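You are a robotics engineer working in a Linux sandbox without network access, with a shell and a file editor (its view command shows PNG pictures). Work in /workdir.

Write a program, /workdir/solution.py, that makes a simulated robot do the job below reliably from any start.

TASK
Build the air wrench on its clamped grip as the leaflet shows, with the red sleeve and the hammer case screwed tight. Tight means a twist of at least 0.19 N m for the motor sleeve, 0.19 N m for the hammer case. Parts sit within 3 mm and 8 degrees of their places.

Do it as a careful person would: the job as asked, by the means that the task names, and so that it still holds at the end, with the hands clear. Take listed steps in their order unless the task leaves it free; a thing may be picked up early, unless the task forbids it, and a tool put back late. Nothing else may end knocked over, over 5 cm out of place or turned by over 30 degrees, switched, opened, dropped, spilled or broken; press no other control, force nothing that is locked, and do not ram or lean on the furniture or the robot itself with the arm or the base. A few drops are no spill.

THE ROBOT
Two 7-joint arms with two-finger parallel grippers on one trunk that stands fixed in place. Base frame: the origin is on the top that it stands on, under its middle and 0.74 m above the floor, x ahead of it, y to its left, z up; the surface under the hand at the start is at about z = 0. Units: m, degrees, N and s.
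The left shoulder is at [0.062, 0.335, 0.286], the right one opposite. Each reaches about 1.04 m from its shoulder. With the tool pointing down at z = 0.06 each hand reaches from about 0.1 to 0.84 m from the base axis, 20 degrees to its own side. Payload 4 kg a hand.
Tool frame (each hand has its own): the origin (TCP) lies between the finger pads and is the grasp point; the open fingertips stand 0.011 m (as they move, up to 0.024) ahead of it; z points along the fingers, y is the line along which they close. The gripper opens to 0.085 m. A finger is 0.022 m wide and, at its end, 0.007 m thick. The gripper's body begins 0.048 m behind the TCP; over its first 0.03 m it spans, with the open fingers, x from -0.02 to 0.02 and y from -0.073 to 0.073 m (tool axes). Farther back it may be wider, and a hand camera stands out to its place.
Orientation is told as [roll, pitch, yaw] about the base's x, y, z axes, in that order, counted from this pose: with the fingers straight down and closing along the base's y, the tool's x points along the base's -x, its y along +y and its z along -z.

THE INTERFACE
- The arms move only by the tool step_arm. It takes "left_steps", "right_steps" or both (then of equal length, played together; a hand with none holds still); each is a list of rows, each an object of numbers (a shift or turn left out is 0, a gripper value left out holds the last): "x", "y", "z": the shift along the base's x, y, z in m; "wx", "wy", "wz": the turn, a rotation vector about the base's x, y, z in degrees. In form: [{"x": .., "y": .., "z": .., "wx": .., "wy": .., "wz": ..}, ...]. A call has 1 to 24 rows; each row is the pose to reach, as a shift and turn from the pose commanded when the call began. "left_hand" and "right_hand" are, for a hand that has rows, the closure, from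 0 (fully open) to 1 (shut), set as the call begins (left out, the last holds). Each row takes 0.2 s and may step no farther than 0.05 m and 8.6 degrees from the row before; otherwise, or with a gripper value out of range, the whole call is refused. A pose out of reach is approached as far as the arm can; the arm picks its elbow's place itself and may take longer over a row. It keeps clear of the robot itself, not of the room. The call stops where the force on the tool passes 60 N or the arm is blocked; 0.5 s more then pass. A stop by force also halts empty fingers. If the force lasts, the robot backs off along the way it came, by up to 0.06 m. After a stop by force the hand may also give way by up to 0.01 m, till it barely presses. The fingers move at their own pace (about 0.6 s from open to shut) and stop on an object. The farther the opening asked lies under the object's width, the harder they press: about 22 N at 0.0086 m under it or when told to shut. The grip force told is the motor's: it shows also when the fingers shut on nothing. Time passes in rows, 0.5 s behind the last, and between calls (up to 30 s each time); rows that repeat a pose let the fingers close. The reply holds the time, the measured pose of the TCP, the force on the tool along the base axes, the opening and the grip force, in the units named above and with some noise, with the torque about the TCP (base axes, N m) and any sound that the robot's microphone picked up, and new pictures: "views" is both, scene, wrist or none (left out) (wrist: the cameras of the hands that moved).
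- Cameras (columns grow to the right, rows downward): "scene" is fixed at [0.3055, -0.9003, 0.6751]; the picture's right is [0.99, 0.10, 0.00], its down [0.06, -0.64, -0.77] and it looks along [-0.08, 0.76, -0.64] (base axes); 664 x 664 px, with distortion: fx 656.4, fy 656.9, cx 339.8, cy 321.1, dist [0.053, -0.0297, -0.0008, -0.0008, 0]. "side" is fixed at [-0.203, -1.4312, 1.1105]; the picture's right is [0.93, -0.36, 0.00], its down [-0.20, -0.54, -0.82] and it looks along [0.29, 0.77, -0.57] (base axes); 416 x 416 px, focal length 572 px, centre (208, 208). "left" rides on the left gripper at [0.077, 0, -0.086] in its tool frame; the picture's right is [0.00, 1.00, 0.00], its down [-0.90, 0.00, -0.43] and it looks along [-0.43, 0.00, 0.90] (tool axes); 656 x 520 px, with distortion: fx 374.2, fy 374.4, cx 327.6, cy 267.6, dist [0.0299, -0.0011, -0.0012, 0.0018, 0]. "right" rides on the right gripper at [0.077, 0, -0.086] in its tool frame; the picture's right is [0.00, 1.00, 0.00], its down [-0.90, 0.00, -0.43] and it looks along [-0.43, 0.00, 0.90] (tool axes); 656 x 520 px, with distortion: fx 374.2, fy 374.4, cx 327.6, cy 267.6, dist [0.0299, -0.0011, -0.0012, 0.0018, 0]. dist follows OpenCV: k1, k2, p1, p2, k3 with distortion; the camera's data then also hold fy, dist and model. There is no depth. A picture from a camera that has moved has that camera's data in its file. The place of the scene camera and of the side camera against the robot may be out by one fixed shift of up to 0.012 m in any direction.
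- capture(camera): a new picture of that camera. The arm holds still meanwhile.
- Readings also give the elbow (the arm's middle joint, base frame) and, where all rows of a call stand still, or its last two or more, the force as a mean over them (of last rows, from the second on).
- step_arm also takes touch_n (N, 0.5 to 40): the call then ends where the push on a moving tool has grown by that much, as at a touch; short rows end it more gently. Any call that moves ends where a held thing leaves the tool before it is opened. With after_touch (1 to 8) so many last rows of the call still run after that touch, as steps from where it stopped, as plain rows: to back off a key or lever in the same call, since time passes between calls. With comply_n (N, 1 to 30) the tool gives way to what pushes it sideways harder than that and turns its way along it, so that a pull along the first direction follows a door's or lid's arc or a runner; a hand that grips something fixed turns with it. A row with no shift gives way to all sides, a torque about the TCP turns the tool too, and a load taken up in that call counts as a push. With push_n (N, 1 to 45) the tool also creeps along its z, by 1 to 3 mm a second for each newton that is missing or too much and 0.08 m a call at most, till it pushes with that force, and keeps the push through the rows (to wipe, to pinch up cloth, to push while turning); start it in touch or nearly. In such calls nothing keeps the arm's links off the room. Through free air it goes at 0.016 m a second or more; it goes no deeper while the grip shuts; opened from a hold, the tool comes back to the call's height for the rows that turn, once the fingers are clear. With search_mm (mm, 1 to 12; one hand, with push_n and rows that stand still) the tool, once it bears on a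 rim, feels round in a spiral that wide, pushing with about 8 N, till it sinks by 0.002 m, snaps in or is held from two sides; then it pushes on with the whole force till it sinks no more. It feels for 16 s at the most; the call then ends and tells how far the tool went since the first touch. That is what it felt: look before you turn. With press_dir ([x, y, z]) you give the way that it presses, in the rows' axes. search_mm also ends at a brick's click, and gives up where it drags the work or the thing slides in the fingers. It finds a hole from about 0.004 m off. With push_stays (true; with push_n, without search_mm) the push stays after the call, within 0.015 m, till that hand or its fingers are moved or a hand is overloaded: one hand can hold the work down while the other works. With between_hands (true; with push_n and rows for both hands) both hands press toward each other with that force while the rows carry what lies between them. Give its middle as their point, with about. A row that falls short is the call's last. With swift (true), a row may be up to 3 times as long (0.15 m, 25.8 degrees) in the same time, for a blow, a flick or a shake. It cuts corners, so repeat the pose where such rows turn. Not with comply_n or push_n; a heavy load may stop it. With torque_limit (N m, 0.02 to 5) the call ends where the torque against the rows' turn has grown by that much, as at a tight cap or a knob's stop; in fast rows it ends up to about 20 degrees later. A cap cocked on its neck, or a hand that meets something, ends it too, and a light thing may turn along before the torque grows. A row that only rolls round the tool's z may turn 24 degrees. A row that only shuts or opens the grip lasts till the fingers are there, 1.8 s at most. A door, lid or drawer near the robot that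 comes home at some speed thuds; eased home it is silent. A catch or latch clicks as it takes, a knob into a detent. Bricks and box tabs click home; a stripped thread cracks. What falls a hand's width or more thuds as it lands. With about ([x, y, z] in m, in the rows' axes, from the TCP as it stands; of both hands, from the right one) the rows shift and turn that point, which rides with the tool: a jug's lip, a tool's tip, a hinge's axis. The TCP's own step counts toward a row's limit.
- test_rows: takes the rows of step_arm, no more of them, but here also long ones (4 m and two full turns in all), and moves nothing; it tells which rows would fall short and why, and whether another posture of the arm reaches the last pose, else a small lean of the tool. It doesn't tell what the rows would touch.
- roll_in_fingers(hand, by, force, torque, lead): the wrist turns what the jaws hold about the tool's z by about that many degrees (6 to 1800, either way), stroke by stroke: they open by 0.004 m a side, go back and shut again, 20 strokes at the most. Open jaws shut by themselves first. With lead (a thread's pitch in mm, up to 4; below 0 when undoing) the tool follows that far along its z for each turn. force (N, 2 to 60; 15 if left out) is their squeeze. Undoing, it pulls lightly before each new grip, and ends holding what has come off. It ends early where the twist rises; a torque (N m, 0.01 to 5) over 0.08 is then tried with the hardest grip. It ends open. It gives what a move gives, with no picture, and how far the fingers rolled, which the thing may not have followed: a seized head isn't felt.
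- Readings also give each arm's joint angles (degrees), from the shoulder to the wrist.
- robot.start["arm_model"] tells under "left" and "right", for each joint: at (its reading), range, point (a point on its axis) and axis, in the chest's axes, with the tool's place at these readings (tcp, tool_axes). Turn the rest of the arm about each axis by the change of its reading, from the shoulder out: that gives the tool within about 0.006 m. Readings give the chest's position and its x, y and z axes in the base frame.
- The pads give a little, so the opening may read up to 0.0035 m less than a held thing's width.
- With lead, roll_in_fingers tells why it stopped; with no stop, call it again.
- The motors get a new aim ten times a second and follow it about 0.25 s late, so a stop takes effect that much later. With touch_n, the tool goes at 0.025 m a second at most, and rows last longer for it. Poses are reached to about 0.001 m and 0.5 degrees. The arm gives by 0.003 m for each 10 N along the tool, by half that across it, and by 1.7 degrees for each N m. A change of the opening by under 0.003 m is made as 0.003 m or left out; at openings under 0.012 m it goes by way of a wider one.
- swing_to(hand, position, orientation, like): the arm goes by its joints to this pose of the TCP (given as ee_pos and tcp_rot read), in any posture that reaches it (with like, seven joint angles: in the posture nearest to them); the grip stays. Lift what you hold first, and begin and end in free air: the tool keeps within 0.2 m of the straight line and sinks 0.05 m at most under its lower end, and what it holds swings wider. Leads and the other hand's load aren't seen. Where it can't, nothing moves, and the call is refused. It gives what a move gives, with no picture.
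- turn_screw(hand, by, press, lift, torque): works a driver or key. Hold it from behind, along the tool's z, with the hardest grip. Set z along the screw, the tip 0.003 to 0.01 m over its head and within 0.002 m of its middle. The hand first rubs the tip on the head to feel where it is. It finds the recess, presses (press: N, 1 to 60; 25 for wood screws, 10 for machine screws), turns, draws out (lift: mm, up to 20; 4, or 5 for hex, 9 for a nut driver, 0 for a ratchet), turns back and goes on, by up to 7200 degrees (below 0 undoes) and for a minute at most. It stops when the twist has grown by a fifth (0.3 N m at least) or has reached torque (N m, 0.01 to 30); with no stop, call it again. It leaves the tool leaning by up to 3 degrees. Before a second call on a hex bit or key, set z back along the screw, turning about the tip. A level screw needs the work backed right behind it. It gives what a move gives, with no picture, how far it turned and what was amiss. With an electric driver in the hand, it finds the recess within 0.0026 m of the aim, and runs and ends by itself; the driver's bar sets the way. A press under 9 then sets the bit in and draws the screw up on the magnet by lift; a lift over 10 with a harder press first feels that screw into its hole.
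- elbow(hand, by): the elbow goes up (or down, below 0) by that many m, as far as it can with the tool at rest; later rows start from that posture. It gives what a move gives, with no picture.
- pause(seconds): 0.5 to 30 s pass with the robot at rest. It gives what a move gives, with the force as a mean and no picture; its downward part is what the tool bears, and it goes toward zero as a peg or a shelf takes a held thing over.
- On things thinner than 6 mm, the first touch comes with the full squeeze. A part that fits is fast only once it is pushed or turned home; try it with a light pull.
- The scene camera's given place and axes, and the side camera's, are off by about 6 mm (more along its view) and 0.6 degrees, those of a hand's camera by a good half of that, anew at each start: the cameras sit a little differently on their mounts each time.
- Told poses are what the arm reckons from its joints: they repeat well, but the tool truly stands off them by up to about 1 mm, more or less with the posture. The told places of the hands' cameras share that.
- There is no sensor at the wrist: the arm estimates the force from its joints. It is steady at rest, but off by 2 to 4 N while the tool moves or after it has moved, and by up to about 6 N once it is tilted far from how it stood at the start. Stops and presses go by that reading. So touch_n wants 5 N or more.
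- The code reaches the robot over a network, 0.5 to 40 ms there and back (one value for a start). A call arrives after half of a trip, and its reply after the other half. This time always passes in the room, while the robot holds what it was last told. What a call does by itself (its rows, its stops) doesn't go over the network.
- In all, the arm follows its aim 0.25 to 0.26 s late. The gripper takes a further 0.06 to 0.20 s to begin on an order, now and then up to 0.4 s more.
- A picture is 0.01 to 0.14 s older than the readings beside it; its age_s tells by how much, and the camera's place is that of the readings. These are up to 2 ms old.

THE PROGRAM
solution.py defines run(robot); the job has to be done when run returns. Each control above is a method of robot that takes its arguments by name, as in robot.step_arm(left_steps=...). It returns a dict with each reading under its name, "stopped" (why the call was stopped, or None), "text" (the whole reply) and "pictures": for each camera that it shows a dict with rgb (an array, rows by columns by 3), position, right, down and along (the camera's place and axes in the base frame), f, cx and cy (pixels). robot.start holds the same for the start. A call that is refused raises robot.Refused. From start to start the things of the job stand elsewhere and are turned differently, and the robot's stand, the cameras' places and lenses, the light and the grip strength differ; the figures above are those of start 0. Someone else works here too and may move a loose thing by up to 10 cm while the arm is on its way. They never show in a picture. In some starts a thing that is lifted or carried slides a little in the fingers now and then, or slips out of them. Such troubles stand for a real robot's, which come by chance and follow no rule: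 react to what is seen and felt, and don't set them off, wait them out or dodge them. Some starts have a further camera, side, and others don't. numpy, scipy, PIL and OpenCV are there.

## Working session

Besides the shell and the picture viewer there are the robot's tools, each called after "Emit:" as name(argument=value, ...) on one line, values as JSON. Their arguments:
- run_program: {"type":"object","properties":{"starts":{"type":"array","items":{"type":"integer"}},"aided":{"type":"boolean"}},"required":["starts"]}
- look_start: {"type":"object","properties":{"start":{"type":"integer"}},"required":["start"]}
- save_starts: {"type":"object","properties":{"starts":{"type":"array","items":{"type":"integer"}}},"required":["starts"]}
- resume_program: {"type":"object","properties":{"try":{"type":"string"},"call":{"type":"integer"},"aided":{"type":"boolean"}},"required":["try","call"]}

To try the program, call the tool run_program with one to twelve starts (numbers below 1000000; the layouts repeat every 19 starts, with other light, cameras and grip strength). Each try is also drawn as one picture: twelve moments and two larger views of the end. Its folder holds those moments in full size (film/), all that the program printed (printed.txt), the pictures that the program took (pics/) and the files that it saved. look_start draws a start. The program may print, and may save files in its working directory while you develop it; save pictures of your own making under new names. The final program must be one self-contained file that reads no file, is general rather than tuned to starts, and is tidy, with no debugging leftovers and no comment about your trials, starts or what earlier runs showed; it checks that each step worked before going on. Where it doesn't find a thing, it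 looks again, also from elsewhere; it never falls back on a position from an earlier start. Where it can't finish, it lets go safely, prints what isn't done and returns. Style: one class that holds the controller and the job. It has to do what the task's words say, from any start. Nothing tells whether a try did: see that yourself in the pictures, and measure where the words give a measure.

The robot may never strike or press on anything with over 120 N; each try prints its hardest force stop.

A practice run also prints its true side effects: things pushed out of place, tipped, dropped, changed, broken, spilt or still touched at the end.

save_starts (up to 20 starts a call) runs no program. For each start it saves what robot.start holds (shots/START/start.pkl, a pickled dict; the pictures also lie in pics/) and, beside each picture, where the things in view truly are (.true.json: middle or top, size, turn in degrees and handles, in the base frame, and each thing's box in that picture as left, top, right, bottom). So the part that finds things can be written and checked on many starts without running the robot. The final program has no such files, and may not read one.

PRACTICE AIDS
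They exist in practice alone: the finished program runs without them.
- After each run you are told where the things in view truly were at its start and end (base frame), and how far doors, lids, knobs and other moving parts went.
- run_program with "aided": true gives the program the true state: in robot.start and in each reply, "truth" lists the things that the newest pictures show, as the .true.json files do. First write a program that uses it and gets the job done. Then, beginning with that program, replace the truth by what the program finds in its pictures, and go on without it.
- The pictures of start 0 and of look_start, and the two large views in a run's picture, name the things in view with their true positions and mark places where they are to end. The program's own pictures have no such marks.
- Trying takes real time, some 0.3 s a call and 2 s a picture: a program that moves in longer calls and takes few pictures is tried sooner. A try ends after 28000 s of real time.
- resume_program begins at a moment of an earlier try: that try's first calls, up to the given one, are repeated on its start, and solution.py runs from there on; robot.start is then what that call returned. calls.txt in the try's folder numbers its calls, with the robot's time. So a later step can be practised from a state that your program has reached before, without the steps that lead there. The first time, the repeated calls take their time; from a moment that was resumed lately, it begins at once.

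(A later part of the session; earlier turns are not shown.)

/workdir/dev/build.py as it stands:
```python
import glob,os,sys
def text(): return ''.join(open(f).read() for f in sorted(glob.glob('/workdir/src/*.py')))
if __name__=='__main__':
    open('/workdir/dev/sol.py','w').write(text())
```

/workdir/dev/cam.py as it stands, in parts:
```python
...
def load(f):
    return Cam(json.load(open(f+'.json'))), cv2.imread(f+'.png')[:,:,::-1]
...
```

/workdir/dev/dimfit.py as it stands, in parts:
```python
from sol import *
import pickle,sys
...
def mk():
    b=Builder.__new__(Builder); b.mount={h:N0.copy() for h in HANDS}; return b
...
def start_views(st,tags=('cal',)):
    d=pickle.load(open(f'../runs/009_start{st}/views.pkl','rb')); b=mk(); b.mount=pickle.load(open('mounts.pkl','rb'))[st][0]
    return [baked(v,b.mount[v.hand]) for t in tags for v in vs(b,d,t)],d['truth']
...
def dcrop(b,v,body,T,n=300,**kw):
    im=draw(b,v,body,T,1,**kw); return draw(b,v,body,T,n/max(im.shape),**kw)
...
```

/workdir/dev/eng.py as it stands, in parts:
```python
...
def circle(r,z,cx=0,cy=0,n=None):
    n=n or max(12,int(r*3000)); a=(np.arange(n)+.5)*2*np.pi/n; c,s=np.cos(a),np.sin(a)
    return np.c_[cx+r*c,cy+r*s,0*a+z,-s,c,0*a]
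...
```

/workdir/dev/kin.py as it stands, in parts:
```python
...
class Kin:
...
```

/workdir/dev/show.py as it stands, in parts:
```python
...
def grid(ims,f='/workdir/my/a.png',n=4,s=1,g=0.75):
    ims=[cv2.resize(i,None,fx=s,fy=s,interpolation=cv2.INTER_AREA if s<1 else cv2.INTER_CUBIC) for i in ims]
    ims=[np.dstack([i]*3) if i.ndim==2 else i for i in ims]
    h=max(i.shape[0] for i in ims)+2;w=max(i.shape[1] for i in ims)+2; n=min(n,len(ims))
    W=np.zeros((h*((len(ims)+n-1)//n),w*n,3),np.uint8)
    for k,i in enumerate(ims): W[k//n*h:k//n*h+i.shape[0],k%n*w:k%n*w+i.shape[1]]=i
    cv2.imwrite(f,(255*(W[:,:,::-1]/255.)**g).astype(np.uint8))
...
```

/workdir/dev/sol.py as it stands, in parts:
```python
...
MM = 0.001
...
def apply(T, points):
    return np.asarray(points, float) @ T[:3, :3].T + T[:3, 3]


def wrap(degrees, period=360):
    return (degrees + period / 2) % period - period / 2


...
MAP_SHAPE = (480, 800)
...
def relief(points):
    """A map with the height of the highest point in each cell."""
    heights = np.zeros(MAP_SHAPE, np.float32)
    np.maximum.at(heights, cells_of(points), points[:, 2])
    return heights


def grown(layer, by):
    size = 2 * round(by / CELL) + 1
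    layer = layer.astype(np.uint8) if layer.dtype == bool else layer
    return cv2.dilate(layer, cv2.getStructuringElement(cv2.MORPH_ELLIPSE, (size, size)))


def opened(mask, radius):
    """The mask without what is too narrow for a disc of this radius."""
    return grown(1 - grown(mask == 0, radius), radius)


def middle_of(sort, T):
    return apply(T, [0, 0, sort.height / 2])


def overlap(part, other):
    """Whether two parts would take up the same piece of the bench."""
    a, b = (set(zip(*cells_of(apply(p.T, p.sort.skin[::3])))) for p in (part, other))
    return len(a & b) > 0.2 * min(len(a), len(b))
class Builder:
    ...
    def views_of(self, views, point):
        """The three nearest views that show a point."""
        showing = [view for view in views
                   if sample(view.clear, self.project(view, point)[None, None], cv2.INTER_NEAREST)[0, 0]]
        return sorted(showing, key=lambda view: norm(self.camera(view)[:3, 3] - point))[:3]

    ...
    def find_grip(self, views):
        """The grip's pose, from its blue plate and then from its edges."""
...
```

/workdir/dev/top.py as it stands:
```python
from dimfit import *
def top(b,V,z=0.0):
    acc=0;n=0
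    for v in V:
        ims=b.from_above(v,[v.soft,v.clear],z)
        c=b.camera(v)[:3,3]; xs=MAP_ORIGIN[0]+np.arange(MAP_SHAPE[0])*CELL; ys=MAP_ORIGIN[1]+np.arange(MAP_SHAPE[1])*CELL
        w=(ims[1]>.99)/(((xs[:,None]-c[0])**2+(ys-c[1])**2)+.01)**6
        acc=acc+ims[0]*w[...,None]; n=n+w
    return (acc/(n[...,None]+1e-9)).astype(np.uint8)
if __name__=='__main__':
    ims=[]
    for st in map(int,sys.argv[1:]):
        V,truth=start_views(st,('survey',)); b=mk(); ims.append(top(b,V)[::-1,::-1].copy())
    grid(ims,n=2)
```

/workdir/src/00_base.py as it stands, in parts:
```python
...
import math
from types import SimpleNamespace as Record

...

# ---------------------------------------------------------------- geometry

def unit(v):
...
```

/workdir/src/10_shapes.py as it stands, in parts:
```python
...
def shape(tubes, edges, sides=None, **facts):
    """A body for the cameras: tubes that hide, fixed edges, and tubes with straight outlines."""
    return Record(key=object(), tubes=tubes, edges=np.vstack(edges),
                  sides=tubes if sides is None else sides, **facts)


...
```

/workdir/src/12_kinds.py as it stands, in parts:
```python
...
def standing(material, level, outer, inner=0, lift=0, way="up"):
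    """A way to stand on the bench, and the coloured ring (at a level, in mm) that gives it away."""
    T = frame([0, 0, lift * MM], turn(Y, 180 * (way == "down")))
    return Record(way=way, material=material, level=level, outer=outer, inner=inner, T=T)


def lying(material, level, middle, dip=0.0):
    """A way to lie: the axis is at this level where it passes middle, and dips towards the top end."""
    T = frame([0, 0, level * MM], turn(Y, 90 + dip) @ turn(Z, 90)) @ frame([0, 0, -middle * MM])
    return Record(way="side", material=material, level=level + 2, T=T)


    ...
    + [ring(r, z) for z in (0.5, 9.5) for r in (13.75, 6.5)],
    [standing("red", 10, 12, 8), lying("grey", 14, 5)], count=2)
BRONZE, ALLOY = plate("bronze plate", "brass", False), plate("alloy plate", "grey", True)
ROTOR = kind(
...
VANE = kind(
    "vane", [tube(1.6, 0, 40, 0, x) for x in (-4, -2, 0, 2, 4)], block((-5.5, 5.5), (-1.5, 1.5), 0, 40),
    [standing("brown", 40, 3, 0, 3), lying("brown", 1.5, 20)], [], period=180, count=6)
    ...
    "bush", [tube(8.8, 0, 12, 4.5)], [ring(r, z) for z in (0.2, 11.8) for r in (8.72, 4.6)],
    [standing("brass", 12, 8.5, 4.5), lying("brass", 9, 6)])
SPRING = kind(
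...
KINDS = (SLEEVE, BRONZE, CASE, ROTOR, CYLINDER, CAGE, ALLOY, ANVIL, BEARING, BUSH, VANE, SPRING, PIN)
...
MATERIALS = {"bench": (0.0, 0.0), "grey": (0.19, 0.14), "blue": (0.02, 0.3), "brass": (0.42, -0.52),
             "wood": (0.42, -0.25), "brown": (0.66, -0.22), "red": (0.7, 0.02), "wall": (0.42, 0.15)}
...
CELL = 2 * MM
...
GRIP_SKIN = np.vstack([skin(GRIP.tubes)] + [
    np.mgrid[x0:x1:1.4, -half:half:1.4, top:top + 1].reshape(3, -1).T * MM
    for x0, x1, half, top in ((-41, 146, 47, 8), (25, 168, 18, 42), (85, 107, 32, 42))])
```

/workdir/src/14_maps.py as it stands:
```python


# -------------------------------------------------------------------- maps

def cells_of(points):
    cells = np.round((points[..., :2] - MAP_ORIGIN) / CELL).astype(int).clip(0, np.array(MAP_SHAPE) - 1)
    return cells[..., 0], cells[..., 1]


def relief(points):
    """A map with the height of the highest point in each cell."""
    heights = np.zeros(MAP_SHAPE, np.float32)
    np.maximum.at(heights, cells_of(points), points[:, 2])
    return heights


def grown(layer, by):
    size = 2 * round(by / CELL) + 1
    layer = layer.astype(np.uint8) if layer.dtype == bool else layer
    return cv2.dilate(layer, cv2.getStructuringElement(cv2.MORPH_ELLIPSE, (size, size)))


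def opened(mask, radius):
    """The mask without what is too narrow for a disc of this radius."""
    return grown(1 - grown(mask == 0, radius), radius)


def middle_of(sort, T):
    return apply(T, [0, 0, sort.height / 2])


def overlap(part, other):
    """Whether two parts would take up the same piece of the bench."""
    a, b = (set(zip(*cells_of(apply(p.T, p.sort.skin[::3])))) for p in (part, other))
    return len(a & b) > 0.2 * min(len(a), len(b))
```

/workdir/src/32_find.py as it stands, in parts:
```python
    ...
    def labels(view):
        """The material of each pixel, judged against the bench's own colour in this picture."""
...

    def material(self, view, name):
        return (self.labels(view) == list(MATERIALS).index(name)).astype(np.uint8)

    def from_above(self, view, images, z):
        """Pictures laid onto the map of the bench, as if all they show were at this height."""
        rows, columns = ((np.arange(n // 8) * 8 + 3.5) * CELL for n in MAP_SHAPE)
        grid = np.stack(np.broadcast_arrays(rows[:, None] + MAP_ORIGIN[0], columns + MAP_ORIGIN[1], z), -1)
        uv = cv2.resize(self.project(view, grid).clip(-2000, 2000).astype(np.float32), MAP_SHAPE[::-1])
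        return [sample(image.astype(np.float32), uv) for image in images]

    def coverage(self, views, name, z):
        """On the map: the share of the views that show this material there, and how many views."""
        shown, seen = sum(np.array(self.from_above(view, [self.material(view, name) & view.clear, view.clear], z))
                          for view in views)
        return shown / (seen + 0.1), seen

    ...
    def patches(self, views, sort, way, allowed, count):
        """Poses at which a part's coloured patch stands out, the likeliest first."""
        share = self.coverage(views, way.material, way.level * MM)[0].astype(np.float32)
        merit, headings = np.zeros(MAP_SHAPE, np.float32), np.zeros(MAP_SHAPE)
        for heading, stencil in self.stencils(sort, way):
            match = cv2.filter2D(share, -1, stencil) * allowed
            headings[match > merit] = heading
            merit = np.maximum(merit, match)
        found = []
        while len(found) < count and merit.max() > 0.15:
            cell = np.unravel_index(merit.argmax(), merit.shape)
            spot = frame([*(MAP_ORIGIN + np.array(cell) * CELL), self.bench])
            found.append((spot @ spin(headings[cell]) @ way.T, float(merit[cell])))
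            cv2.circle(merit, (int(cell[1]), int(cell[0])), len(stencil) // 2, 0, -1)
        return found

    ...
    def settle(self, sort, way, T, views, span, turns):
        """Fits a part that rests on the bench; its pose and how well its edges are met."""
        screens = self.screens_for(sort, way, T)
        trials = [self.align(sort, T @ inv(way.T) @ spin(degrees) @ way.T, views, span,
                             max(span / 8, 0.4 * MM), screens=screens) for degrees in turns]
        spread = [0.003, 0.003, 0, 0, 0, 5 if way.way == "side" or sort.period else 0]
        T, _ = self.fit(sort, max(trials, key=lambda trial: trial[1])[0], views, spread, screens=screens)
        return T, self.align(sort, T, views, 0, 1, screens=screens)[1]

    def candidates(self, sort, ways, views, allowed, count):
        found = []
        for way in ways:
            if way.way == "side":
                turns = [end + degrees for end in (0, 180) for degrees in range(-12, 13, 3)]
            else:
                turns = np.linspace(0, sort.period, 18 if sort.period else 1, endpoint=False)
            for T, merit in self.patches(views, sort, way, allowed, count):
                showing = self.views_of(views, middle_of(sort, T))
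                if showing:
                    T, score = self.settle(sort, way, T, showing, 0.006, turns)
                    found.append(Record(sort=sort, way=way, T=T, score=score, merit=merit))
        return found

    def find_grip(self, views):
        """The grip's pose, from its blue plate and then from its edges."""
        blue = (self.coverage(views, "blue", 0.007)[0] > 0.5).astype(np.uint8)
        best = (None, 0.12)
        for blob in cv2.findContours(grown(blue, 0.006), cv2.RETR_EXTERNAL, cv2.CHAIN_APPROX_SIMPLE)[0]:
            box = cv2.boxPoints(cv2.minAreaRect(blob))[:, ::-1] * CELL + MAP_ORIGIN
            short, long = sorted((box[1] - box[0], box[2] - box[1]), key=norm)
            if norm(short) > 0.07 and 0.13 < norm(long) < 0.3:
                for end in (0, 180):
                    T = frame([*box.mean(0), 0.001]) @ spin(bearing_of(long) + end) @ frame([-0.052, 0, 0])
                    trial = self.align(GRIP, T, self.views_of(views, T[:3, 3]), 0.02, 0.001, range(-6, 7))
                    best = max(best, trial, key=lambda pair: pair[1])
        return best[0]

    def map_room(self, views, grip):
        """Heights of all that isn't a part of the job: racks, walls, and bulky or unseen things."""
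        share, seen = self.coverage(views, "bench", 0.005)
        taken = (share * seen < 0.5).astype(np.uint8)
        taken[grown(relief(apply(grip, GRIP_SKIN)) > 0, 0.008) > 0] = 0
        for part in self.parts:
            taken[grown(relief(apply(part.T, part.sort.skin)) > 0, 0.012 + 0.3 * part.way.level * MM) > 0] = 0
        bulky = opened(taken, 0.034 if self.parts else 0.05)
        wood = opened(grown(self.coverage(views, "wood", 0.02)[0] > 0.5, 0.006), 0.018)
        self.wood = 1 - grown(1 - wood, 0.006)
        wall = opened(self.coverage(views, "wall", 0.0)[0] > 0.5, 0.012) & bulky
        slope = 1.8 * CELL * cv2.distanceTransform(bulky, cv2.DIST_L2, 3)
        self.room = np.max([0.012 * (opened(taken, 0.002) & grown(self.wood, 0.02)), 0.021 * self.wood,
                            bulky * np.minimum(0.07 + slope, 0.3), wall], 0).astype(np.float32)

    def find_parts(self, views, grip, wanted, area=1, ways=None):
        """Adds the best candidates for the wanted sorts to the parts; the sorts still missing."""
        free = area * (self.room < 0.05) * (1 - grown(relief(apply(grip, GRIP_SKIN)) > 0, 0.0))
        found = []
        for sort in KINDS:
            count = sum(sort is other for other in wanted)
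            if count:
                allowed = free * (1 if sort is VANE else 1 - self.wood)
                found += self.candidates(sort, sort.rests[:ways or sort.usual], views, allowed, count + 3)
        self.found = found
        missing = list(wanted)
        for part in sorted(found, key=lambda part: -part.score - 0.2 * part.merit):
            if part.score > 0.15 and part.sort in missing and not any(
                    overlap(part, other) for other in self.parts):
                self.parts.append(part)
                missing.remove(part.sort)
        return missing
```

View /workdir/my/a.png

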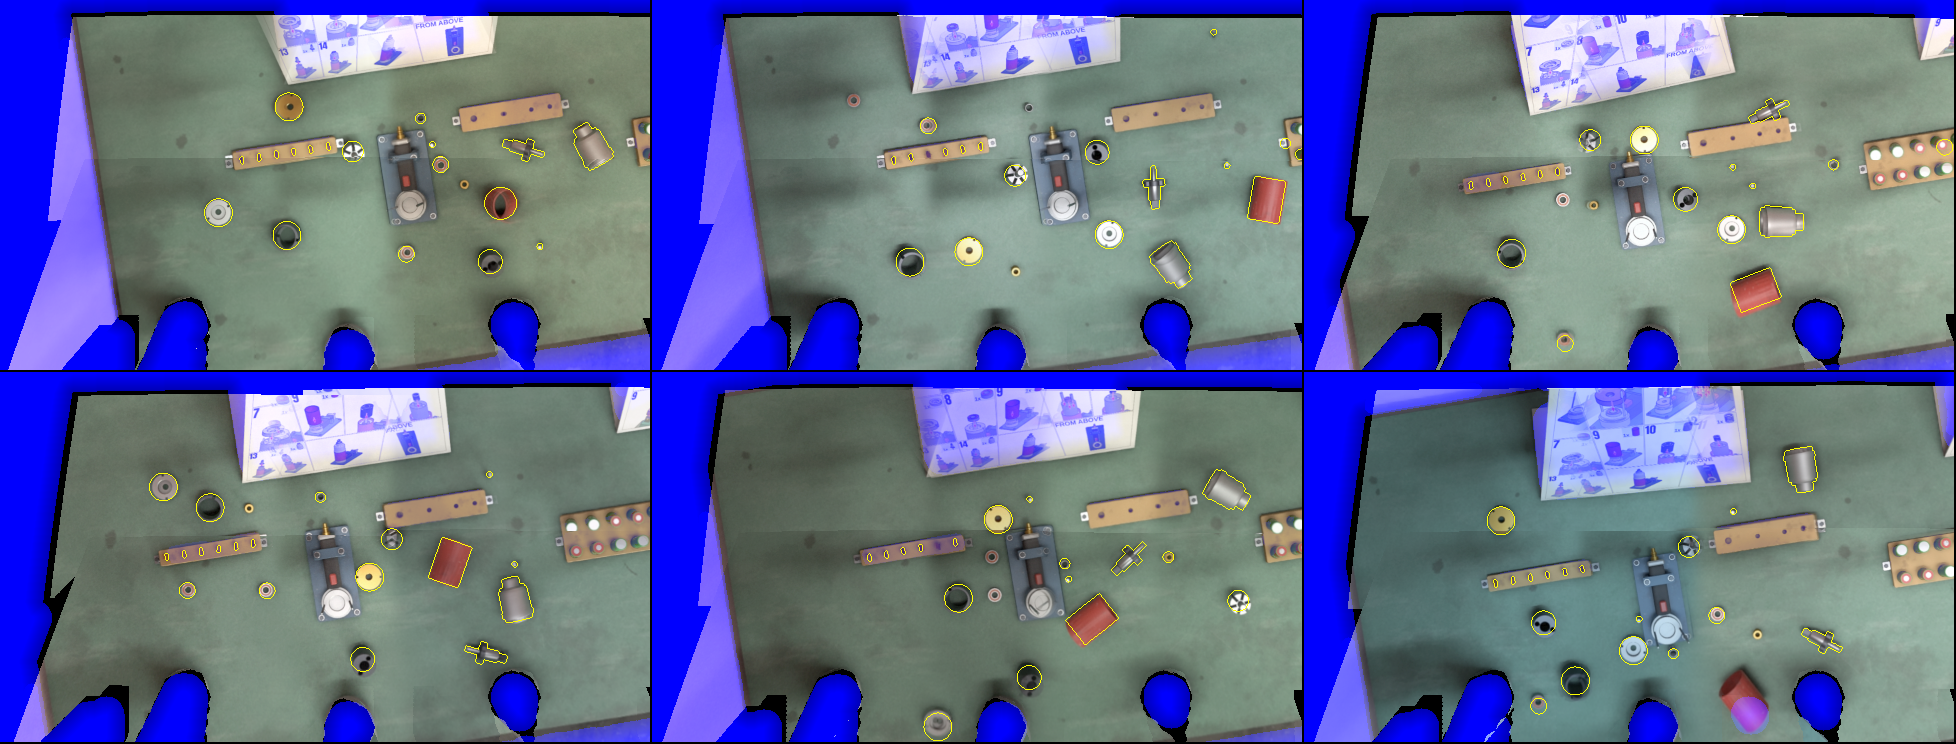

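```bash
cd /workdir; python3 - <<'E'
s=open('src/32_find.py').read()
old=s[s.index("    def map_room("):]
new='''    def map_room(self, views, grip):
        """Heights of all that isn't a part of the job: racks, walls, and bulky or unseen things."""
        share, seen = self.coverage(views, ["bench"], 0.005)
        taken = share * seen < 0.5
        taken[grown(relief(apply(grip, GRIP_SKIN)) > 0, 0.008) > 0] = False
        for part in self.parts:
            taken[grown(relief(apply(part.T, part.sort.skin)) > 0, 0.012 + 0.3 * part.way.level * MM) > 0] = False
        wood = opened(self.coverage(views, ["wood"], 0.02)[0] > 0.5, 0.002)
        self.wood = opened(1 - opened(1 - wood, 0.014), 0.012)
        bulky = opened(taken, 0.05) | grown(opened(self.wood, 0.036), 0.004)
        wall = opened(self.coverage(views, ["wall"], 0.0)[0] > 0.5, 0.012) & bulky
        slope = 1.8 * CELL * cv2.distanceTransform(opened(taken, 0.05), cv2.DIST_L2, 3)
        self.room = np.max([0.012 * (opened(taken, 0.002) & grown(self.wood, 0.02)), 0.021 * self.wood,
                            bulky * np.minimum(0.08 + slope, 0.3), wall], 0).astype(np.float32)

    def find_parts(self, views, grip, wanted, area=1, ways=None):
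        """Adds the best candidates for the wanted sorts to the parts; the sorts still missing."""
        missing = list(wanted)
        self.found = []
        for bar in (0.3, 0.17):
            for sort in KINDS:
                if sort not in missing:
                    continue
                taken = np.vstack([apply(grip, GRIP_SKIN)] + [apply(p.T, p.sort.skin) for p in self.parts])
                allowed = area * (self.room < (0.05 if sort is VANE else 0.01)) * (relief(taken) == 0)
                found = self.candidates(sort, sort.rests[:ways or sort.usual], views, allowed,
                                        missing.count(sort) + (2 if sort.radius > 0.015 else 6))
                self.found += found
                for part in sorted(found, key=lambda part: -part.score - 0.2 * part.merit):
                    if part.score > bar and sort in missing and not any(overlap(part, p) for p in self.parts):
                        self.parts.append(part)
                        missing.remove(sort)
        return missing
'''
s=s.replace(old,new)
s=s.replace('''    def material(self, view, name):
        return (self.labels(view) == list(MATERIALS).index(name)).astype(np.uint8)''','''    def material(self, view, names):
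        return np.array([name in names for name in MATERIALS], np.uint8)[self.labels(view)]''')
s=s.replace('''def coverage(self, views, name, z):
        """On the map: the share of the views that show this material there, and how many views."""
        shown, seen = sum(np.array(self.from_above(view, [self.material(view, name) & view.clear, view.clear], z))
                          for view in views)''','''def coverage(self, views, names, z):
        """On the map: the share of the views that show these materials there, and how many views."""
        shown, seen = sum(
            np.array(self.from_above(view, [self.material(view, names) & view.clear, view.clear], z))
            for view in views)''')
s=s.replace('self.coverage(views, "blue", 0.007)','self.coverage(views, ["blue"], 0.007)').replace("self.coverage(views, way.material,","self.coverage(views, way.material.split(),")
s=s.replace('''                    T, score = self.settle(sort, way, T, showing, 0.006, turns)
''','''                    T, score = self.settle(sort, way, T, showing, 0.006 + 0.1 * sort.height * (way.way == "side"), turns)
''').replace("max(span / 8, 0.4 * MM)","max(span / 12, 0.4 * MM)")
open('src/32_find.py','w').write(s)
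s=open('src/12_kinds.py').read()
s=s.replace('standing("red", 10, 12, 8)','standing("red wall brown", 10, 12, 8)').replace('standing("brass", 12, 8.5, 4.5), lying("brass"','standing("brass wood", 12, 8.5, 4.5), lying("brass wood"').replace('"bronze plate", "brass"','"bronze plate", "brass wood"')
open('src/12_kinds.py','w').write(s)
E
python3 dev/build.py; cd dev; python3 dettest.py 0 1 2 3 4 5 & python3 dettest.py 6 7 8 9 10 11 > t.txt; wait; cat t.txt
```

```text
0 grip 0.6 7.6s miss []
   | slee 47/44? x9/18 | bron 55/60 x13/19 | case 27/84? x12/59 | roto 45/79 x8/54 | cyli 42/83 x7/32 | cage 55/82 x11/46 | allo 53/54 x12/30 | anvi 32/68? x14/56 | bear 43/93 43/90 x16/25 | bush 52/86 x21/45 | vane 31/54 37/53 x22/34 | spri 37/83? x21/82 | pin 49/96 55/94 x21/67
1 grip 0.5 6.8s miss []
   | slee 53/69? x8/23 | bron 57/53 x12/20 | case 37/79? x13/60 | roto 44/86 x10/70 | cyli 45/82 x11/31 | cage 55/84 x8/54 | allo 52/70 x8/26 | anvi 30/76? x15/55 | bear 45/86 46/92 x6/30 | bush 54/82 x18/24 | vane 37/48 42/45 x29/25 | spri 37/69? x20/60 | pin 41/92 48/94 x17/80
2 grip 0.5 7.6s miss ['anvil']
   | slee 56/64? x6/17 | bron 50/48 x14/28 | case 32/84? x18/61 | roto 48/87 x8/60 | cyli 42/75 x11/39 | cage 48/86 x12/46 | allo 54/68 x15/49 | anvi x14/58 | bear 45/78 48/90 x9/43 | bush 51/67 x40/77 | vane 35/68 36/68 x27/21 | spri 39/75? x25/53 | pin 48/93 61/90 x26/73
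3 grip 0.7 8.7s miss []
   | slee 55/70? | bron 57/61 x14/24 | case 24/88? x15/74 | roto 41/85 x11/54 | cyli 34/66 x10/40 | cage 55/86 | allo 53/62 x15/50 | anvi 26/77? x14/59 | bear 40/95 43/86 x16/23 | bush 48/85 x39/76 | vane 24/76 27/69 x19/22 | spri 37/79? x17/54 | pin 37/94 43/93 x25/70
4 grip 0.8 7.1s miss []
   | slee 40/63? x14/19 | bron 47/58 x16/28 | case 33/82? x12/60 | roto 47/80 x8/53 | cyli 33/78 x9/34 | cage 45/84(4) x13/43 | allo 41/63 x5/32 | anvi 30/78? x13/61 | bear 39/79 40/83 x31/46 | bush 50/89 x18/31 | vane 28/58 29/66 x25/53 | spri 34/81? x22/55 | pin 39/89 39/91 x34/68
5 grip 0.2 7.0s miss ['sleeve']
   | slee x14/62 | bron 54/60 x13/30 | case 39/86? x12/62 | roto 44/80 x12/53 | cyli 42/71 x9/33 | cage 50/83 x13/50 | allo 47/66 x16/55 | anvi 31/81? x16/65 | bear 40/89 43/91 x16/37 | bush 52/83 x39/70 | vane 34/76 34/59 x29/18 | spri 31/76? x22/54 | pin 44/94 49/94 x18/72
6 grip 1.2 8.6s miss ['anvil']
   | slee 53/65? | bron 53/62 x10/24 | case 41/81? x10/59 | roto 45/84 x9/66 | cyli 44/82 x9/32 | cage 49/84 x11/51 | allo 54/69 x9/29 | anvi x13/53 | bear 42/86 43/93 x14/28 | bush 52/85 x19/27 | vane 39/50 39/65 x32/22 | spri 40/76? x20/73 | pin 31/88 47/95 x20/70
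7 grip 0.6 7.3s miss []
   | slee 52/63? | bron 56/60 x14/31 | case 32/82? x19/72 | roto 48/85 x8/55 | cyli 43/80 x11/39 | cage 54/86 x11/49 | allo 48/64 x13/50 | anvi 34/58? x13/58 | bear 43/89 44/82 x8/25 | bush 49/89 x41/80 | vane 32/77 33/72 x23/18 | spri 34/68? x20/51 | pin 52/91 58/84 x15/73
8 grip 0.9 7.7s miss []
   | slee 53/63? | bron 56/57 x16/34 | case 35/80? x17/60 | roto 38/86 x9/50 | cyli 47/71 x7/35 | cage 51/82 x11/44 | allo 52/68 x14/29 | anvi 31/87? x14/60 | bear 39/89 43/84 x17/28 | bush 50/82 x21/66 | vane 29/70 35/58 x17/17 | spri 32/77? x20/51 | pin 45/92 47/95 x19/72
9 grip 0.1 7.0s miss []
   | slee 54/63? x18/16 | bron 53/52 x14/33 | case 33/86? x17/74 | roto 43/74 x10/56 | cyli 43/81 x11/39 | cage 50/75 x10/44 | allo 51/67 x15/50 | anvi 31/80? x14/57 | bear 41/89 43/91 x16/27 | bush 53/86 x40/79 | vane 33/71 35/66 x33/19 | spri 37/77? x15/53 | pin 44/95 51/89 x16/71
10 grip 0.9 6.8s miss []
   | slee 58/64? | bron 54/61 x12/26 | case 41/82? x17/74 | roto 48/85 x11/57 | cyli 40/80 x10/39 | cage 48/83 x6/43 | allo 51/67 x15/50 | anvi 37/75? x14/58 | bear 43/84 45/92 x13/25 | bush 52/76 x40/79 | vane 33/70 33/69 x20/20 | spri 39/73? x19/53 | pin 50/96 51/96 x15/70
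11 grip 0.4 7.1s miss []
   | slee 56/61? | bron 58/61 x15/29 | case 34/67? x17/69 | roto 46/83 x9/60 | cyli 43/79 x11/39 | cage 52/87 x11/48 | allo 53/68 x15/50 | anvi 34/85? x11/65 | bear 43/85 43/88 x16/25 | bush 50/87 x39/81 | vane 26/69 31/69 x16/24 | spri 39/70? x18/53 | pin 44/92 55/94 x40/73
```

```bash
cd /workdir/dev; cat > t.py <<'E'
from dettest import *
ims=[]
for st in (2,4,5,6,11,9):
    V,truth=start_views(st,('survey',)); b=mk(); b.parts=[]
    g=b.find_grip(V); b.map_room(V,g); miss=b.find_parts(V,g,[k for k in KINDS for _ in range(k.count)])
    for c in b.found:
        if (c.score>.29 and c not in b.parts or c.sort in miss) and not any(overlap(c,p) for p in b.parts):
            p=middle_of(c.sort,c.T); print(st,c.sort.name,round(c.score,2),round(c.merit,2),apply(inv(g),p)*1e3,p); v=b.views_of(V,p)
            if len(ims)<16: ims.append(dcrop(b,v[0],c.sort,c.T,200))
grid(ims,n=8)
E
python3 t.py
```

```text
2 anvil 0.14 0.66 [  19.71 -726.94   11.38] [ 0.38 -0.69  0.01]
2 anvil 0.15 0.58 [ 261.34 -630.7    11.38] [ 0.61 -0.56  0.01]
2 anvil 0.13 0.58 [ 261.9  -768.82   11.38] [ 0.63 -0.69  0.01]Traceback (most recent call last):
  File "/workdir/dev/t.py", line 7, in <module>
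    if (c.score>.29 and c not in b.parts or c.sort in miss) and not any(overlap(c,p) for p in b.parts):
                        ^^^^^^^^^^^^^^^^
ValueError: The truth value of an array with more than one element is ambiguous. Use a.any() or a.all()
```

View /workdir/my/a.png

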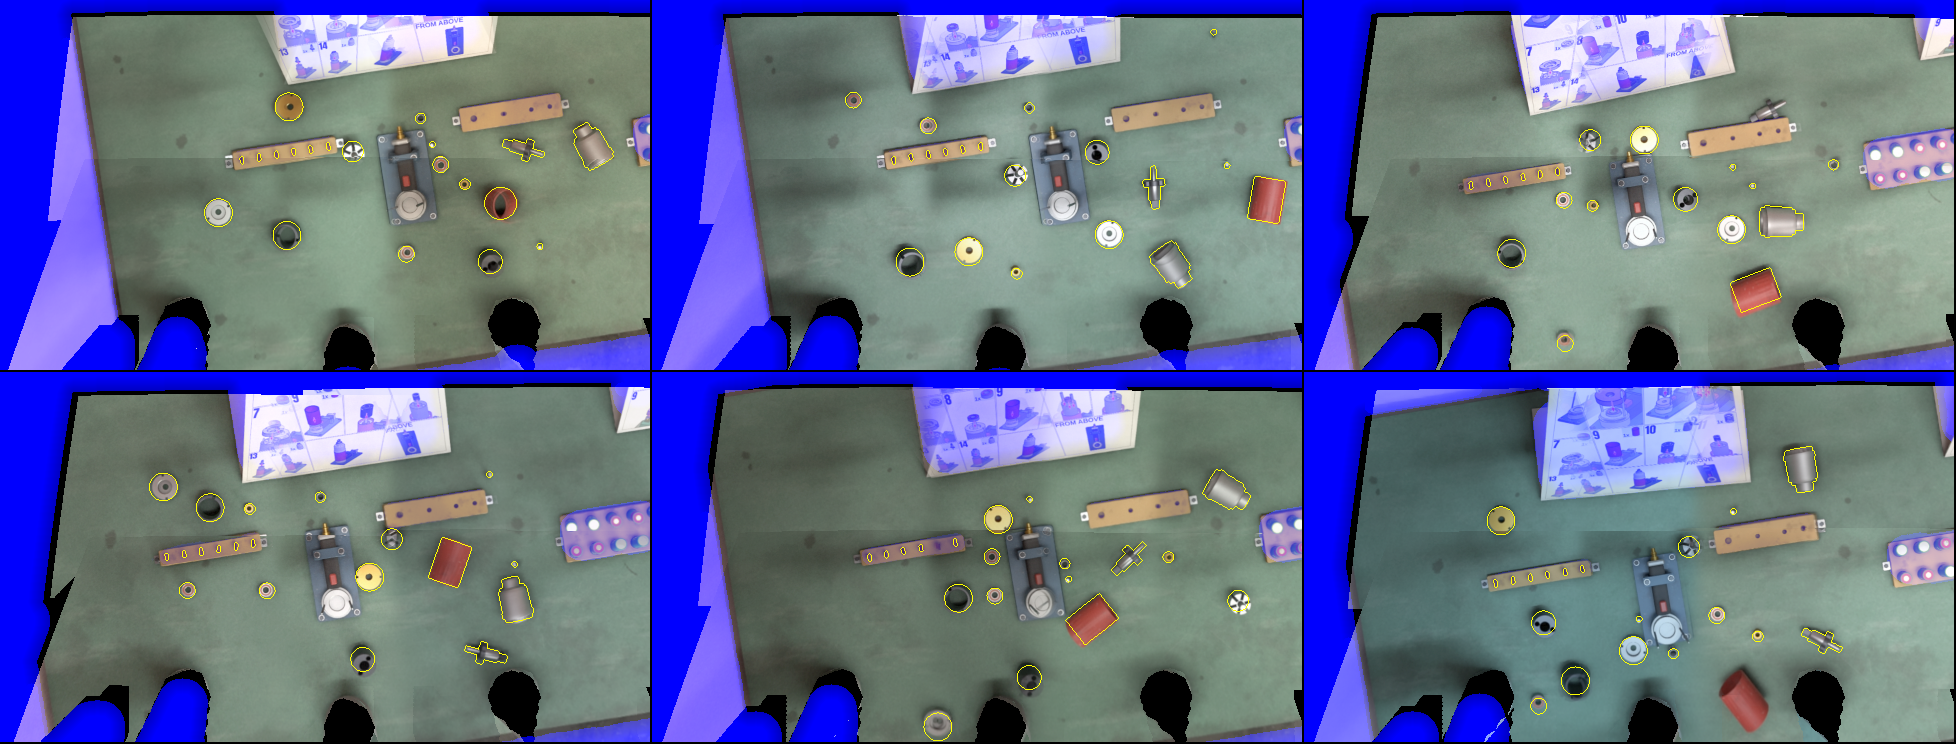

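```bash
cd /workdir; sed -i 's/from types import SimpleNamespace as Record/from types import SimpleNamespace/' src/00_base.py; sed -i 's/Record(key=object(), /Record(/; s/Record(/record(/g' src/*.py; python3 - <<'E'
s=open('/workdir/src/00_base.py').read()
s=s.replace('''# ---------------------------------------------------------------- geometry
''','''def record(**fields):
    """Named fields; a record is equal only to itself."""
    return SimpleNamespace(identity=object(), **fields)


# ---------------------------------------------------------------- geometry
''')
open('/workdir/src/00_base.py','w').write(s)
s=open('/workdir/src/32_find.py').read()
s=s.replace('''        self.found = []
''','''        self.found = []
        area = area * around(grip[:3, 3], 0.62)
''')
s=s.replace("self.room < (0.05 if sort is VANE else 0.01)","self.room < (0.05 if sort is VANE else 0.015)")
open('/workdir/src/32_find.py','w').write(s)
open('/workdir/src/14_maps.py','a').write('''

def around(point, radius):
    """The cells of the map that lie this near to a point."""
    row, column = (int(index) for index in cells_of(np.asarray(point)))
    return cv2.circle(np.zeros(MAP_SHAPE, np.uint8), (column, row), round(radius / CELL), 1, -1)
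''')
E
sed -i 's/^from sol import \*/from sol import *\nRecord=record/' dev/dimfit.py; python3 dev/build.py; cd dev; cat > t.py <<'E'
from dettest import *
ims=[]
for st in (2,4,5,6,11,9):
    V,truth=start_views(st,('survey',)); b=mk(); b.parts=[]
    g=b.find_grip(V); b.map_room(V,g); miss=b.find_parts(V,g,[k for k in KINDS for _ in range(k.count)])
    for c in b.found:
        p=middle_of(c.sort,c.T)
        bad=c.sort is VANE and c in b.parts and min([norm(p[:2]-t['centre'][:2]) for t in truth if t['name']=='vane'])>.003
        if bad or (c.score>.29 and c not in b.parts or c.sort in miss) and not any(overlap(c,p) for p in b.parts):
            print(st,c.sort.name,bad,round(c.score,2),round(c.merit,2),apply(inv(g),p)*1e3,p); v=b.views_of(V,p)
            if len(ims)<16: ims.append(dcrop(b,v[0],c.sort,c.T,200))
grid(ims,n=8)
E
python3 t.py
```

```text
4 pin False 0.35 0.69 [-271.96   81.78   12.7 ] [-0.03 -0.04  0.01]
5 sleeve False 0.15 0.62 [-151.17 -117.47   28.4 ] [ 0.07 -0.16  0.03]
5 sleeve False 0.12 0.41 [-184.89 -141.48   28.4 ] [ 0.04 -0.19  0.03]
5 sleeve False 0.1 0.19 [-151.5  -126.24   39.4 ] [ 0.07 -0.17  0.04]
5 vane False 0.3 0.19 [150.84 182.92  21.4 ] [0.32 0.18 0.02]
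5 spring False 0.3 0.53 [ 153.   -334.22    7.4 ] [ 0.4  -0.33  0.01]
5 sleeve False 0.15 0.62 [-151.17 -117.47   28.4 ] [ 0.07 -0.16  0.03]
5 sleeve False 0.12 0.41 [-184.89 -141.48   28.4 ] [ 0.04 -0.19  0.03]
5 sleeve False 0.1 0.19 [-151.5  -126.24   39.4 ] [ 0.07 -0.17  0.04]
6 anvil False 0.11 0.57 [ 271.51 -156.21   11.38] [ 0.6  -0.24  0.01]
6 anvil False 0.07 0.53 [-337.89 -368.92   11.38] [ 0.03 -0.54  0.01]
6 anvil False 0.13 0.53 [296.19 229.53  11.38] [0.56 0.15 0.01]
6 vane False 0.33 0.22 [151.4 217.3  21.4] [0.42 0.11 0.02]
6 anvil False 0.11 0.57 [ 271.51 -156.21   11.38] [ 0.6  -0.24  0.01]
6 anvil False 0.07 0.53 [-337.89 -368.92   11.38] [ 0.03 -0.54  0.01]
6 anvil False 0.13 0.53 [296.19 229.53  11.38] [0.56 0.15 0.01]
11 pin False 0.4 0.74 [-244.25  379.25   12.7 ] [-0.05  0.36  0.01]
11 pin False 0.34 0.72 [-212.86  342.07   12.7 ] [-0.01  0.33  0.01]
```

View /workdir/my/a.png

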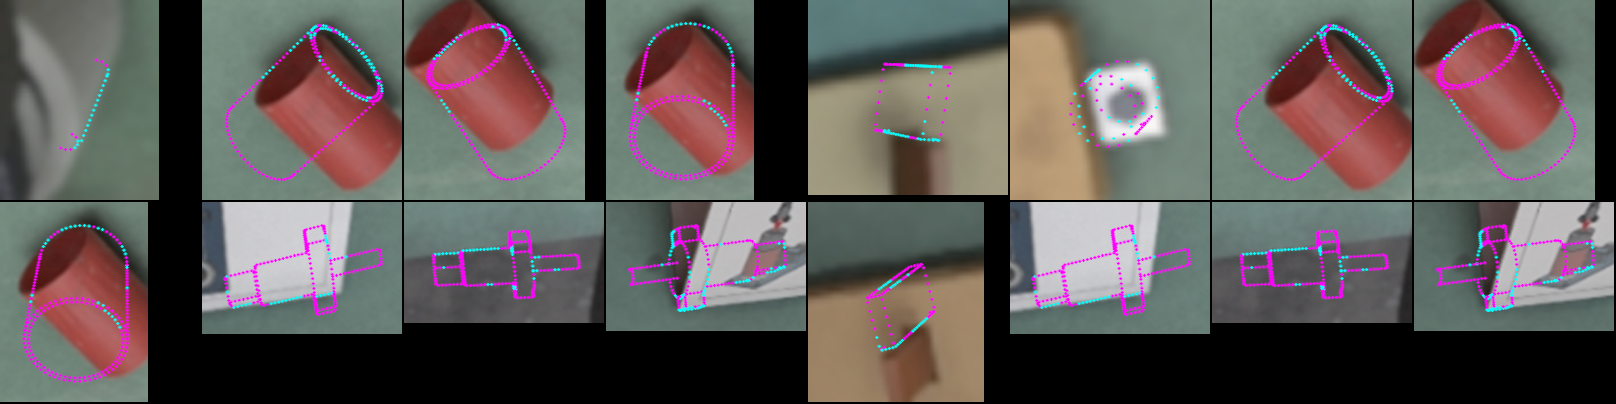

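```bash
cd /workdir; python3 - <<'E'
s=open('/workdir/src/32_find.py').read()
s=s.replace('''    def candidates(self, sort, ways, views, allowed, count):
        found = []
        for way in ways:
            if way.way == "side":
                turns = [end + degrees for end in (0, 180) for degrees in range(-12, 13, 3)]''','''    def candidates(self, sort, ways, views, allowed, count, thorough):
        found = []
        for way in ways:
            if way.way == "side":
                turns = [degrees for degrees in range(0, 360, 4) if thorough or abs(wrap(degrees, 180)) <= 12]''')
s=s.replace('''        for bar in (0.3, 0.17):
''','''        for thorough in (False, True):
''').replace('''missing.count(sort) + (2 if sort.radius > 0.015 else 6))''','''missing.count(sort) + (1 if sort.radius > 0.015 else 4) + 3 * thorough,
                                        thorough)''').replace('''sorted(found, key=lambda part: -part.score - 0.2 * part.merit):
                    if part.score > bar and sort in missing and not any(overlap(part, p) for p in self.parts):''','''sorted(found, key=lambda part: -part.score - 0.3 * part.merit):
                    likely = part.score > (0.19 if thorough else 0.26) and part.merit > 0.3
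                    if likely and sort in missing and not any(overlap(part, p) for p in self.parts):''')
s=s.replace('''        self.room = np.max([0.012 * (opened(taken, 0.002) & grown(self.wood, 0.02)), 0.021 * self.wood,
                            bulky * np.minimum(0.08 + slope, 0.3), wall], 0).astype(np.float32)''','''        self.room = np.max([0.012 * (opened(taken, 0.002) & grown(self.wood, 0.02)), 0.021 * self.wood,
                            bulky * np.minimum(0.08 + slope, 0.3), wall]
                           + [around(ball, ball[3]) * (ball[2] + ball[3]) for ball in STAND], 0).astype(np.float32)''')
s=s.replace('''        area = area * around(grip[:3, 3], 0.62)
''','''        area = area * around(grip[:3, 3], 0.62) * (grown(self.room, 0.012) < 0.05)
''').replace("allowed = area * (self.room < (0.05 if sort is VANE else 0.015)) * (relief(taken) == 0)","allowed = area * (1 if sort is VANE else 1 - self.wood) * (relief(taken) == 0)")
s=s.replace("bulky = opened(taken, 0.05) | grown(","large = grown(opened(taken, 0.05), 0.03) & taken\n        bulky = large | grown(").replace("cv2.distanceTransform(opened(taken, 0.05),","cv2.distanceTransform(large,")
open('/workdir/src/32_find.py','w').write(s)
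open('/workdir/src/12_kinds.py','a').write('''
# The robot's own stand as balls (x, y, z, radius): the trunk with its foot, and the two arms' bases.
STAND = np.array([[0, 0, z, 0.045 if z < 0.09 else 0.025] for z in np.arange(0.02, 0.4, 0.03)]
                 + [[0.06, y, z, 0.047] for y in (-0.33, 0.33) for z in np.arange(0.02, 0.3, 0.03)])
''')
E
python3 dev/build.py; cd dev; python3 dettest.py 0 1 2 3 4 5 > t0.txt & python3 dettest.py 6 7 8 9 10 11 > t.txt; wait; cat t0.txt t.txt | sed 's/ x[0-2]\?[0-9]\/[0-9]*//g'
```

```text
0 grip 0.6 6.5s miss []
   | slee 47/44? | bron 55/60 | case 27/84? | roto 45/79 | cyli 42/83 | cage 55/82 | allo 53/54 | anvi 32/68? | bear 43/93 43/90 | bush 52/86 | vane 31/54 37/53 | spri 37/83? | pin 49/96 55/94
1 grip 0.5 6.2s miss []
   | slee 53/69? | bron 57/53 | case 37/79? | roto 44/86 | cyli 45/82 | cage 55/84 | allo 52/70 | anvi 30/76? | bear 45/86 46/92 | bush 54/82 | vane 37/48 42/45 | spri 37/69? | pin 41/92 48/94
2 grip 0.5 6.6s miss []
   | slee 56/64? | bron 50/48 | case 32/84? | roto 48/87 | cyli 42/75 | cage 48/86 | allo 54/68 | anvi 30/77? | bear 45/78 48/90 | bush 51/67 | vane 35/68 36/68 | spri 39/75? | pin 48/93 61/90
3 grip 0.7 9.8s miss []
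   | slee 55/70? | bron 57/61 | case 25/88? | roto 41/85 | cyli 34/66 | cage 55/86 | allo 53/62 | anvi 26/77? | bear 40/95 43/86 | bush 48/85 | vane 24/76 27/69 | spri 37/79? | pin 37/94 43/93
4 grip 0.8 7.9s miss []
   | slee 40/63? | bron 47/58 | case 33/82? | roto 47/80 | cyli 33/78 | cage 45/84(4) | allo 41/63 | anvi 30/78? | bear 39/79 40/83 | bush 50/89 | vane 25/53 28/58 | spri 34/81? | pin 39/89 39/91
5 grip 0.2 6.7s miss []
   | slee 51/62? | bron 54/60 | case 39/86? | roto 44/80 | cyli 42/71 | cage 50/83 | allo 47/66 | anvi 31/81? | bear 40/89 43/91 | bush 52/83 | vane 34/76 34/59 | spri 31/76? | pin 44/94 49/94
6 grip 1.2 6.8s miss []
   | slee 53/65? | bron 53/62 | case 41/81? | roto 45/84 | cyli 44/82 | cage 49/84 | allo 54/69 | anvi 31/52? | bear 42/86 43/93 | bush 52/85 | vane 39/50 39/65 x32/22 | spri 40/76? | pin 31/88 47/95
7 grip 0.6 6.3s miss []
   | slee 52/63? | bron 56/60 | case 32/82? | roto 48/85 | cyli 43/80 | cage 54/86 | allo 48/64 | anvi 34/58? | bear 43/89 44/82 | bush 49/89 | vane 32/77 33/72 | spri 34/68? | pin 52/91 58/84
8 grip 0.9 6.4s miss []
   | slee 53/63? | bron 56/57 | case 35/80? | roto 38/86 | cyli 47/71 | cage 51/82 | allo 52/68 | anvi 31/87? | bear 39/89 43/84 | bush 50/82 | vane 29/70 35/58 | spri 32/77? | pin 45/92 47/95
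9 grip 0.1 6.5s miss []
   | slee 54/63? | bron 53/52 | case 33/86? | roto 43/74 | cyli 43/81 | cage 50/75 | allo 51/67 | anvi 31/80? | bear 41/89 43/91 | bush 53/86 | vane 33/71 35/66 | spri 37/77? | pin 44/95 51/89
10 grip 0.9 6.2s miss []
   | slee 58/64? | bron 54/61 | case 41/82? | roto 48/85 | cyli 40/80 | cage 48/83 | allo 51/67 | anvi 37/75? | bear 43/84 45/92 | bush 52/76 | vane 33/70 33/69 | spri 39/73? | pin 50/96 51/96
11 grip 0.4 6.6s miss []
   | slee 56/61? | bron 58/61 | case 34/67? | roto 46/83 | cyli 43/79 | cage 52/87 | allo 53/68 | anvi 34/85? | bear 43/85 43/88 | bush 50/87 | vane 26/69 31/69 | spri 39/70? | pin 44/92 55/94 x33/71
```

```bash
cd /workdir
python3 - <<'E'
import pickle,numpy as np
d=pickle.load(open('/workdir/shots/0/start.pkl','rb'))
print(d['arm_model']['left']); print(d['arm_model']['right']['range']); print(d.keys())
E
cat > /tmp/t.py <<'E'
import sys; sys.path.insert(0,'/workdir/dev')
from kin import *; import pickle
d=pickle.load(open('/workdir/shots/0/start.pkl','rb'))
for h in('left','right'):
    k=Kin(d,h); print(k.sign,k.L,k.sh,k.R0.round(2),k.P0.round(3))
E
python3 /tmp/t.py; cat runs/009_start0/log.txt | head -40
```

```text
{'at': [23.57, 12.06, -19.25, 83.28, 3.97, 85.32, 137.33], 'range': [[-175.0, 175.0], [-126.0, 126.0], [-175.0, 175.0], [2.0, 145.0], [-175.0, 175.0], [-117.0, 117.0], [-175.0, 175.0]], 'point': [[0.06, 0.33, -0.1283], [0.0621, 0.3349, 0.0], [0.105, 0.3232, 0.2058], [0.141, 0.3009, 0.4119], [0.2892, 0.1552, 0.3954], [0.3666, 0.0834, 0.3868], [0.3666, 0.0833, 0.2193]], 'axis': [[0.0, 0.0, -1.0], [0.3999, 0.9166, 0.0], [0.1915, -0.0836, 0.9779], [0.6731, 0.7364, -0.0689], [0.7318, -0.6766, -0.0815], [0.6789, 0.7343, 0.0002], [0.0002, 0.0001, -1.0]], 'slides': [False, False, False, False, False, False,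 False], 'tcp': [0.3666, 0.0833, 0.0773], 'tool_axes': [[-1.0, 0.0014, -0.0002], [0.0014, 1.0, 0.0001], [0.0002, 0.0001, -1.0]]}
[[-175.0, 175.0], [-126.0, 126.0], [-175.0, 175.0], [2.0, 145.0], [-175.0, 175.0], [-117.0, 117.0], [-175.0, 175.0]]
dict_keys(['stopped', 'text', 'time', 'left_ee_pos', 'left_tcp_rot', 'left_ft_force', 'left_wrist_torque', 'left_gripper_width', 'left_finger_force', 'left_joint angles', 'left_elbow', 'right_ee_pos', 'right_tcp_rot', 'right_ft_force', 'right_wrist_torque', 'right_gripper_width', 'right_finger_force', 'right_joint angles', 'right_elbow', 'chest position', 'chest axes', 'pictures', 'arm_model'])
[-1.  1.  1.  1.  1.  1.  1.] [0.42075936 0.31430594 0.30949998] [0.0601 0.3301 0.2855] [[-1. -0.  0.]
 [ 0. -1. -0.]
 [ 0. -0.  1.]] [[0.06  0.33  0.157]
 [0.06  0.335 0.286]
 [0.06  0.342 0.496]
 [0.06  0.335 0.706]
 [0.06  0.329 0.915]
 [0.06  0.329 1.021]
 [0.06  0.329 1.188]
 [0.06  0.329 1.33 ]]
[ 1.  1. -1.  1. -1.  1. -1.] [0.42077148 0.31440025 0.30950068] [ 0.0601 -0.3299  0.2855] [[-1. -0. -0.]
 [ 0. -1.  0.]
 [-0.  0.  1.]] [[ 0.06  -0.33   0.157]
 [ 0.06  -0.335  0.286]
 [ 0.06  -0.342  0.496]
 [ 0.06  -0.335  0.706]
 [ 0.06  -0.329  0.915]
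 [ 0.06  -0.329  1.021]
 [ 0.06  -0.328  1.188]
 [ 0.06  -0.328  1.33 ]]
  roll [ 24.  12. -19.  83.   4.  85. 137.] [ 37.  11.  -2.  84.   0.  85. -12.]
left [ 13.   1.   0. 111.   5.  52. -16.] [ 9. -0.  9.  0. -0. -0.  1.] 5.0
  roll [  -8.   20.    1.   82.   -0.   78. -171.] [-32.  24. -37.  81.  14.  80.   7.]
right [-17.   2.   0. 110.  -6.  52.  21.] [-38.   2. -40.  -1.   3.  -0.  -3.] 10.7
left [ 46.  16.   0.  92.  14.  61. -51.] [ 1.  0.  2.  0. -1. -0.  1.] 2.0
left [ 57.   7.   0.  97.  -0.  75. -57.] [-5.  0. -5.  0.  1. -0. -1.] 1.7
  roll [ 52.   7.  -5.  98.   1.  75. -58.] [ 16.  12. -49.  96.  10.  76. 101.]
left [ 62.  30.   0.  77.  -0.  73. 110.] [-24.   6. -43.  -1.  24.   4. -19.] 5.7
  fix 8.2
left [ 20. -14.   0. 117.   0.  77. -20.] [ 5. -0.  4.  0.  1. -0. -2.] 5.2
right [ 24.   4.   0. 108.   8.  53. -28.] [-45.   4. -50.  -1.   8.   1.  -7.] 2.1
right [ 34. -10.   0. 114.   0.  76. -34.] [-7. -0. -6.  0. -1. -0.  1.] 4.8
  roll [ 27. -10.  -6. 114.  -1.  76. -32.] [ 48. -11.  12. 114.   2.  76. 106.]
right [ 41.   5.   0. 112.  -0.  63. 110.] [ 9. -0.  9.  0. -1.  0.  1.] 4.4
  roll [  8.   5.   3. 115. -31.  72. -60.] [  3.   5.  -2. 115. -30.  71.  25.]
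right [-25. -13.   0. 116.   0.  77.  25.] [11. -0.  8.  0.  2.  0. -3.] 7.6
103.88906359672546
```

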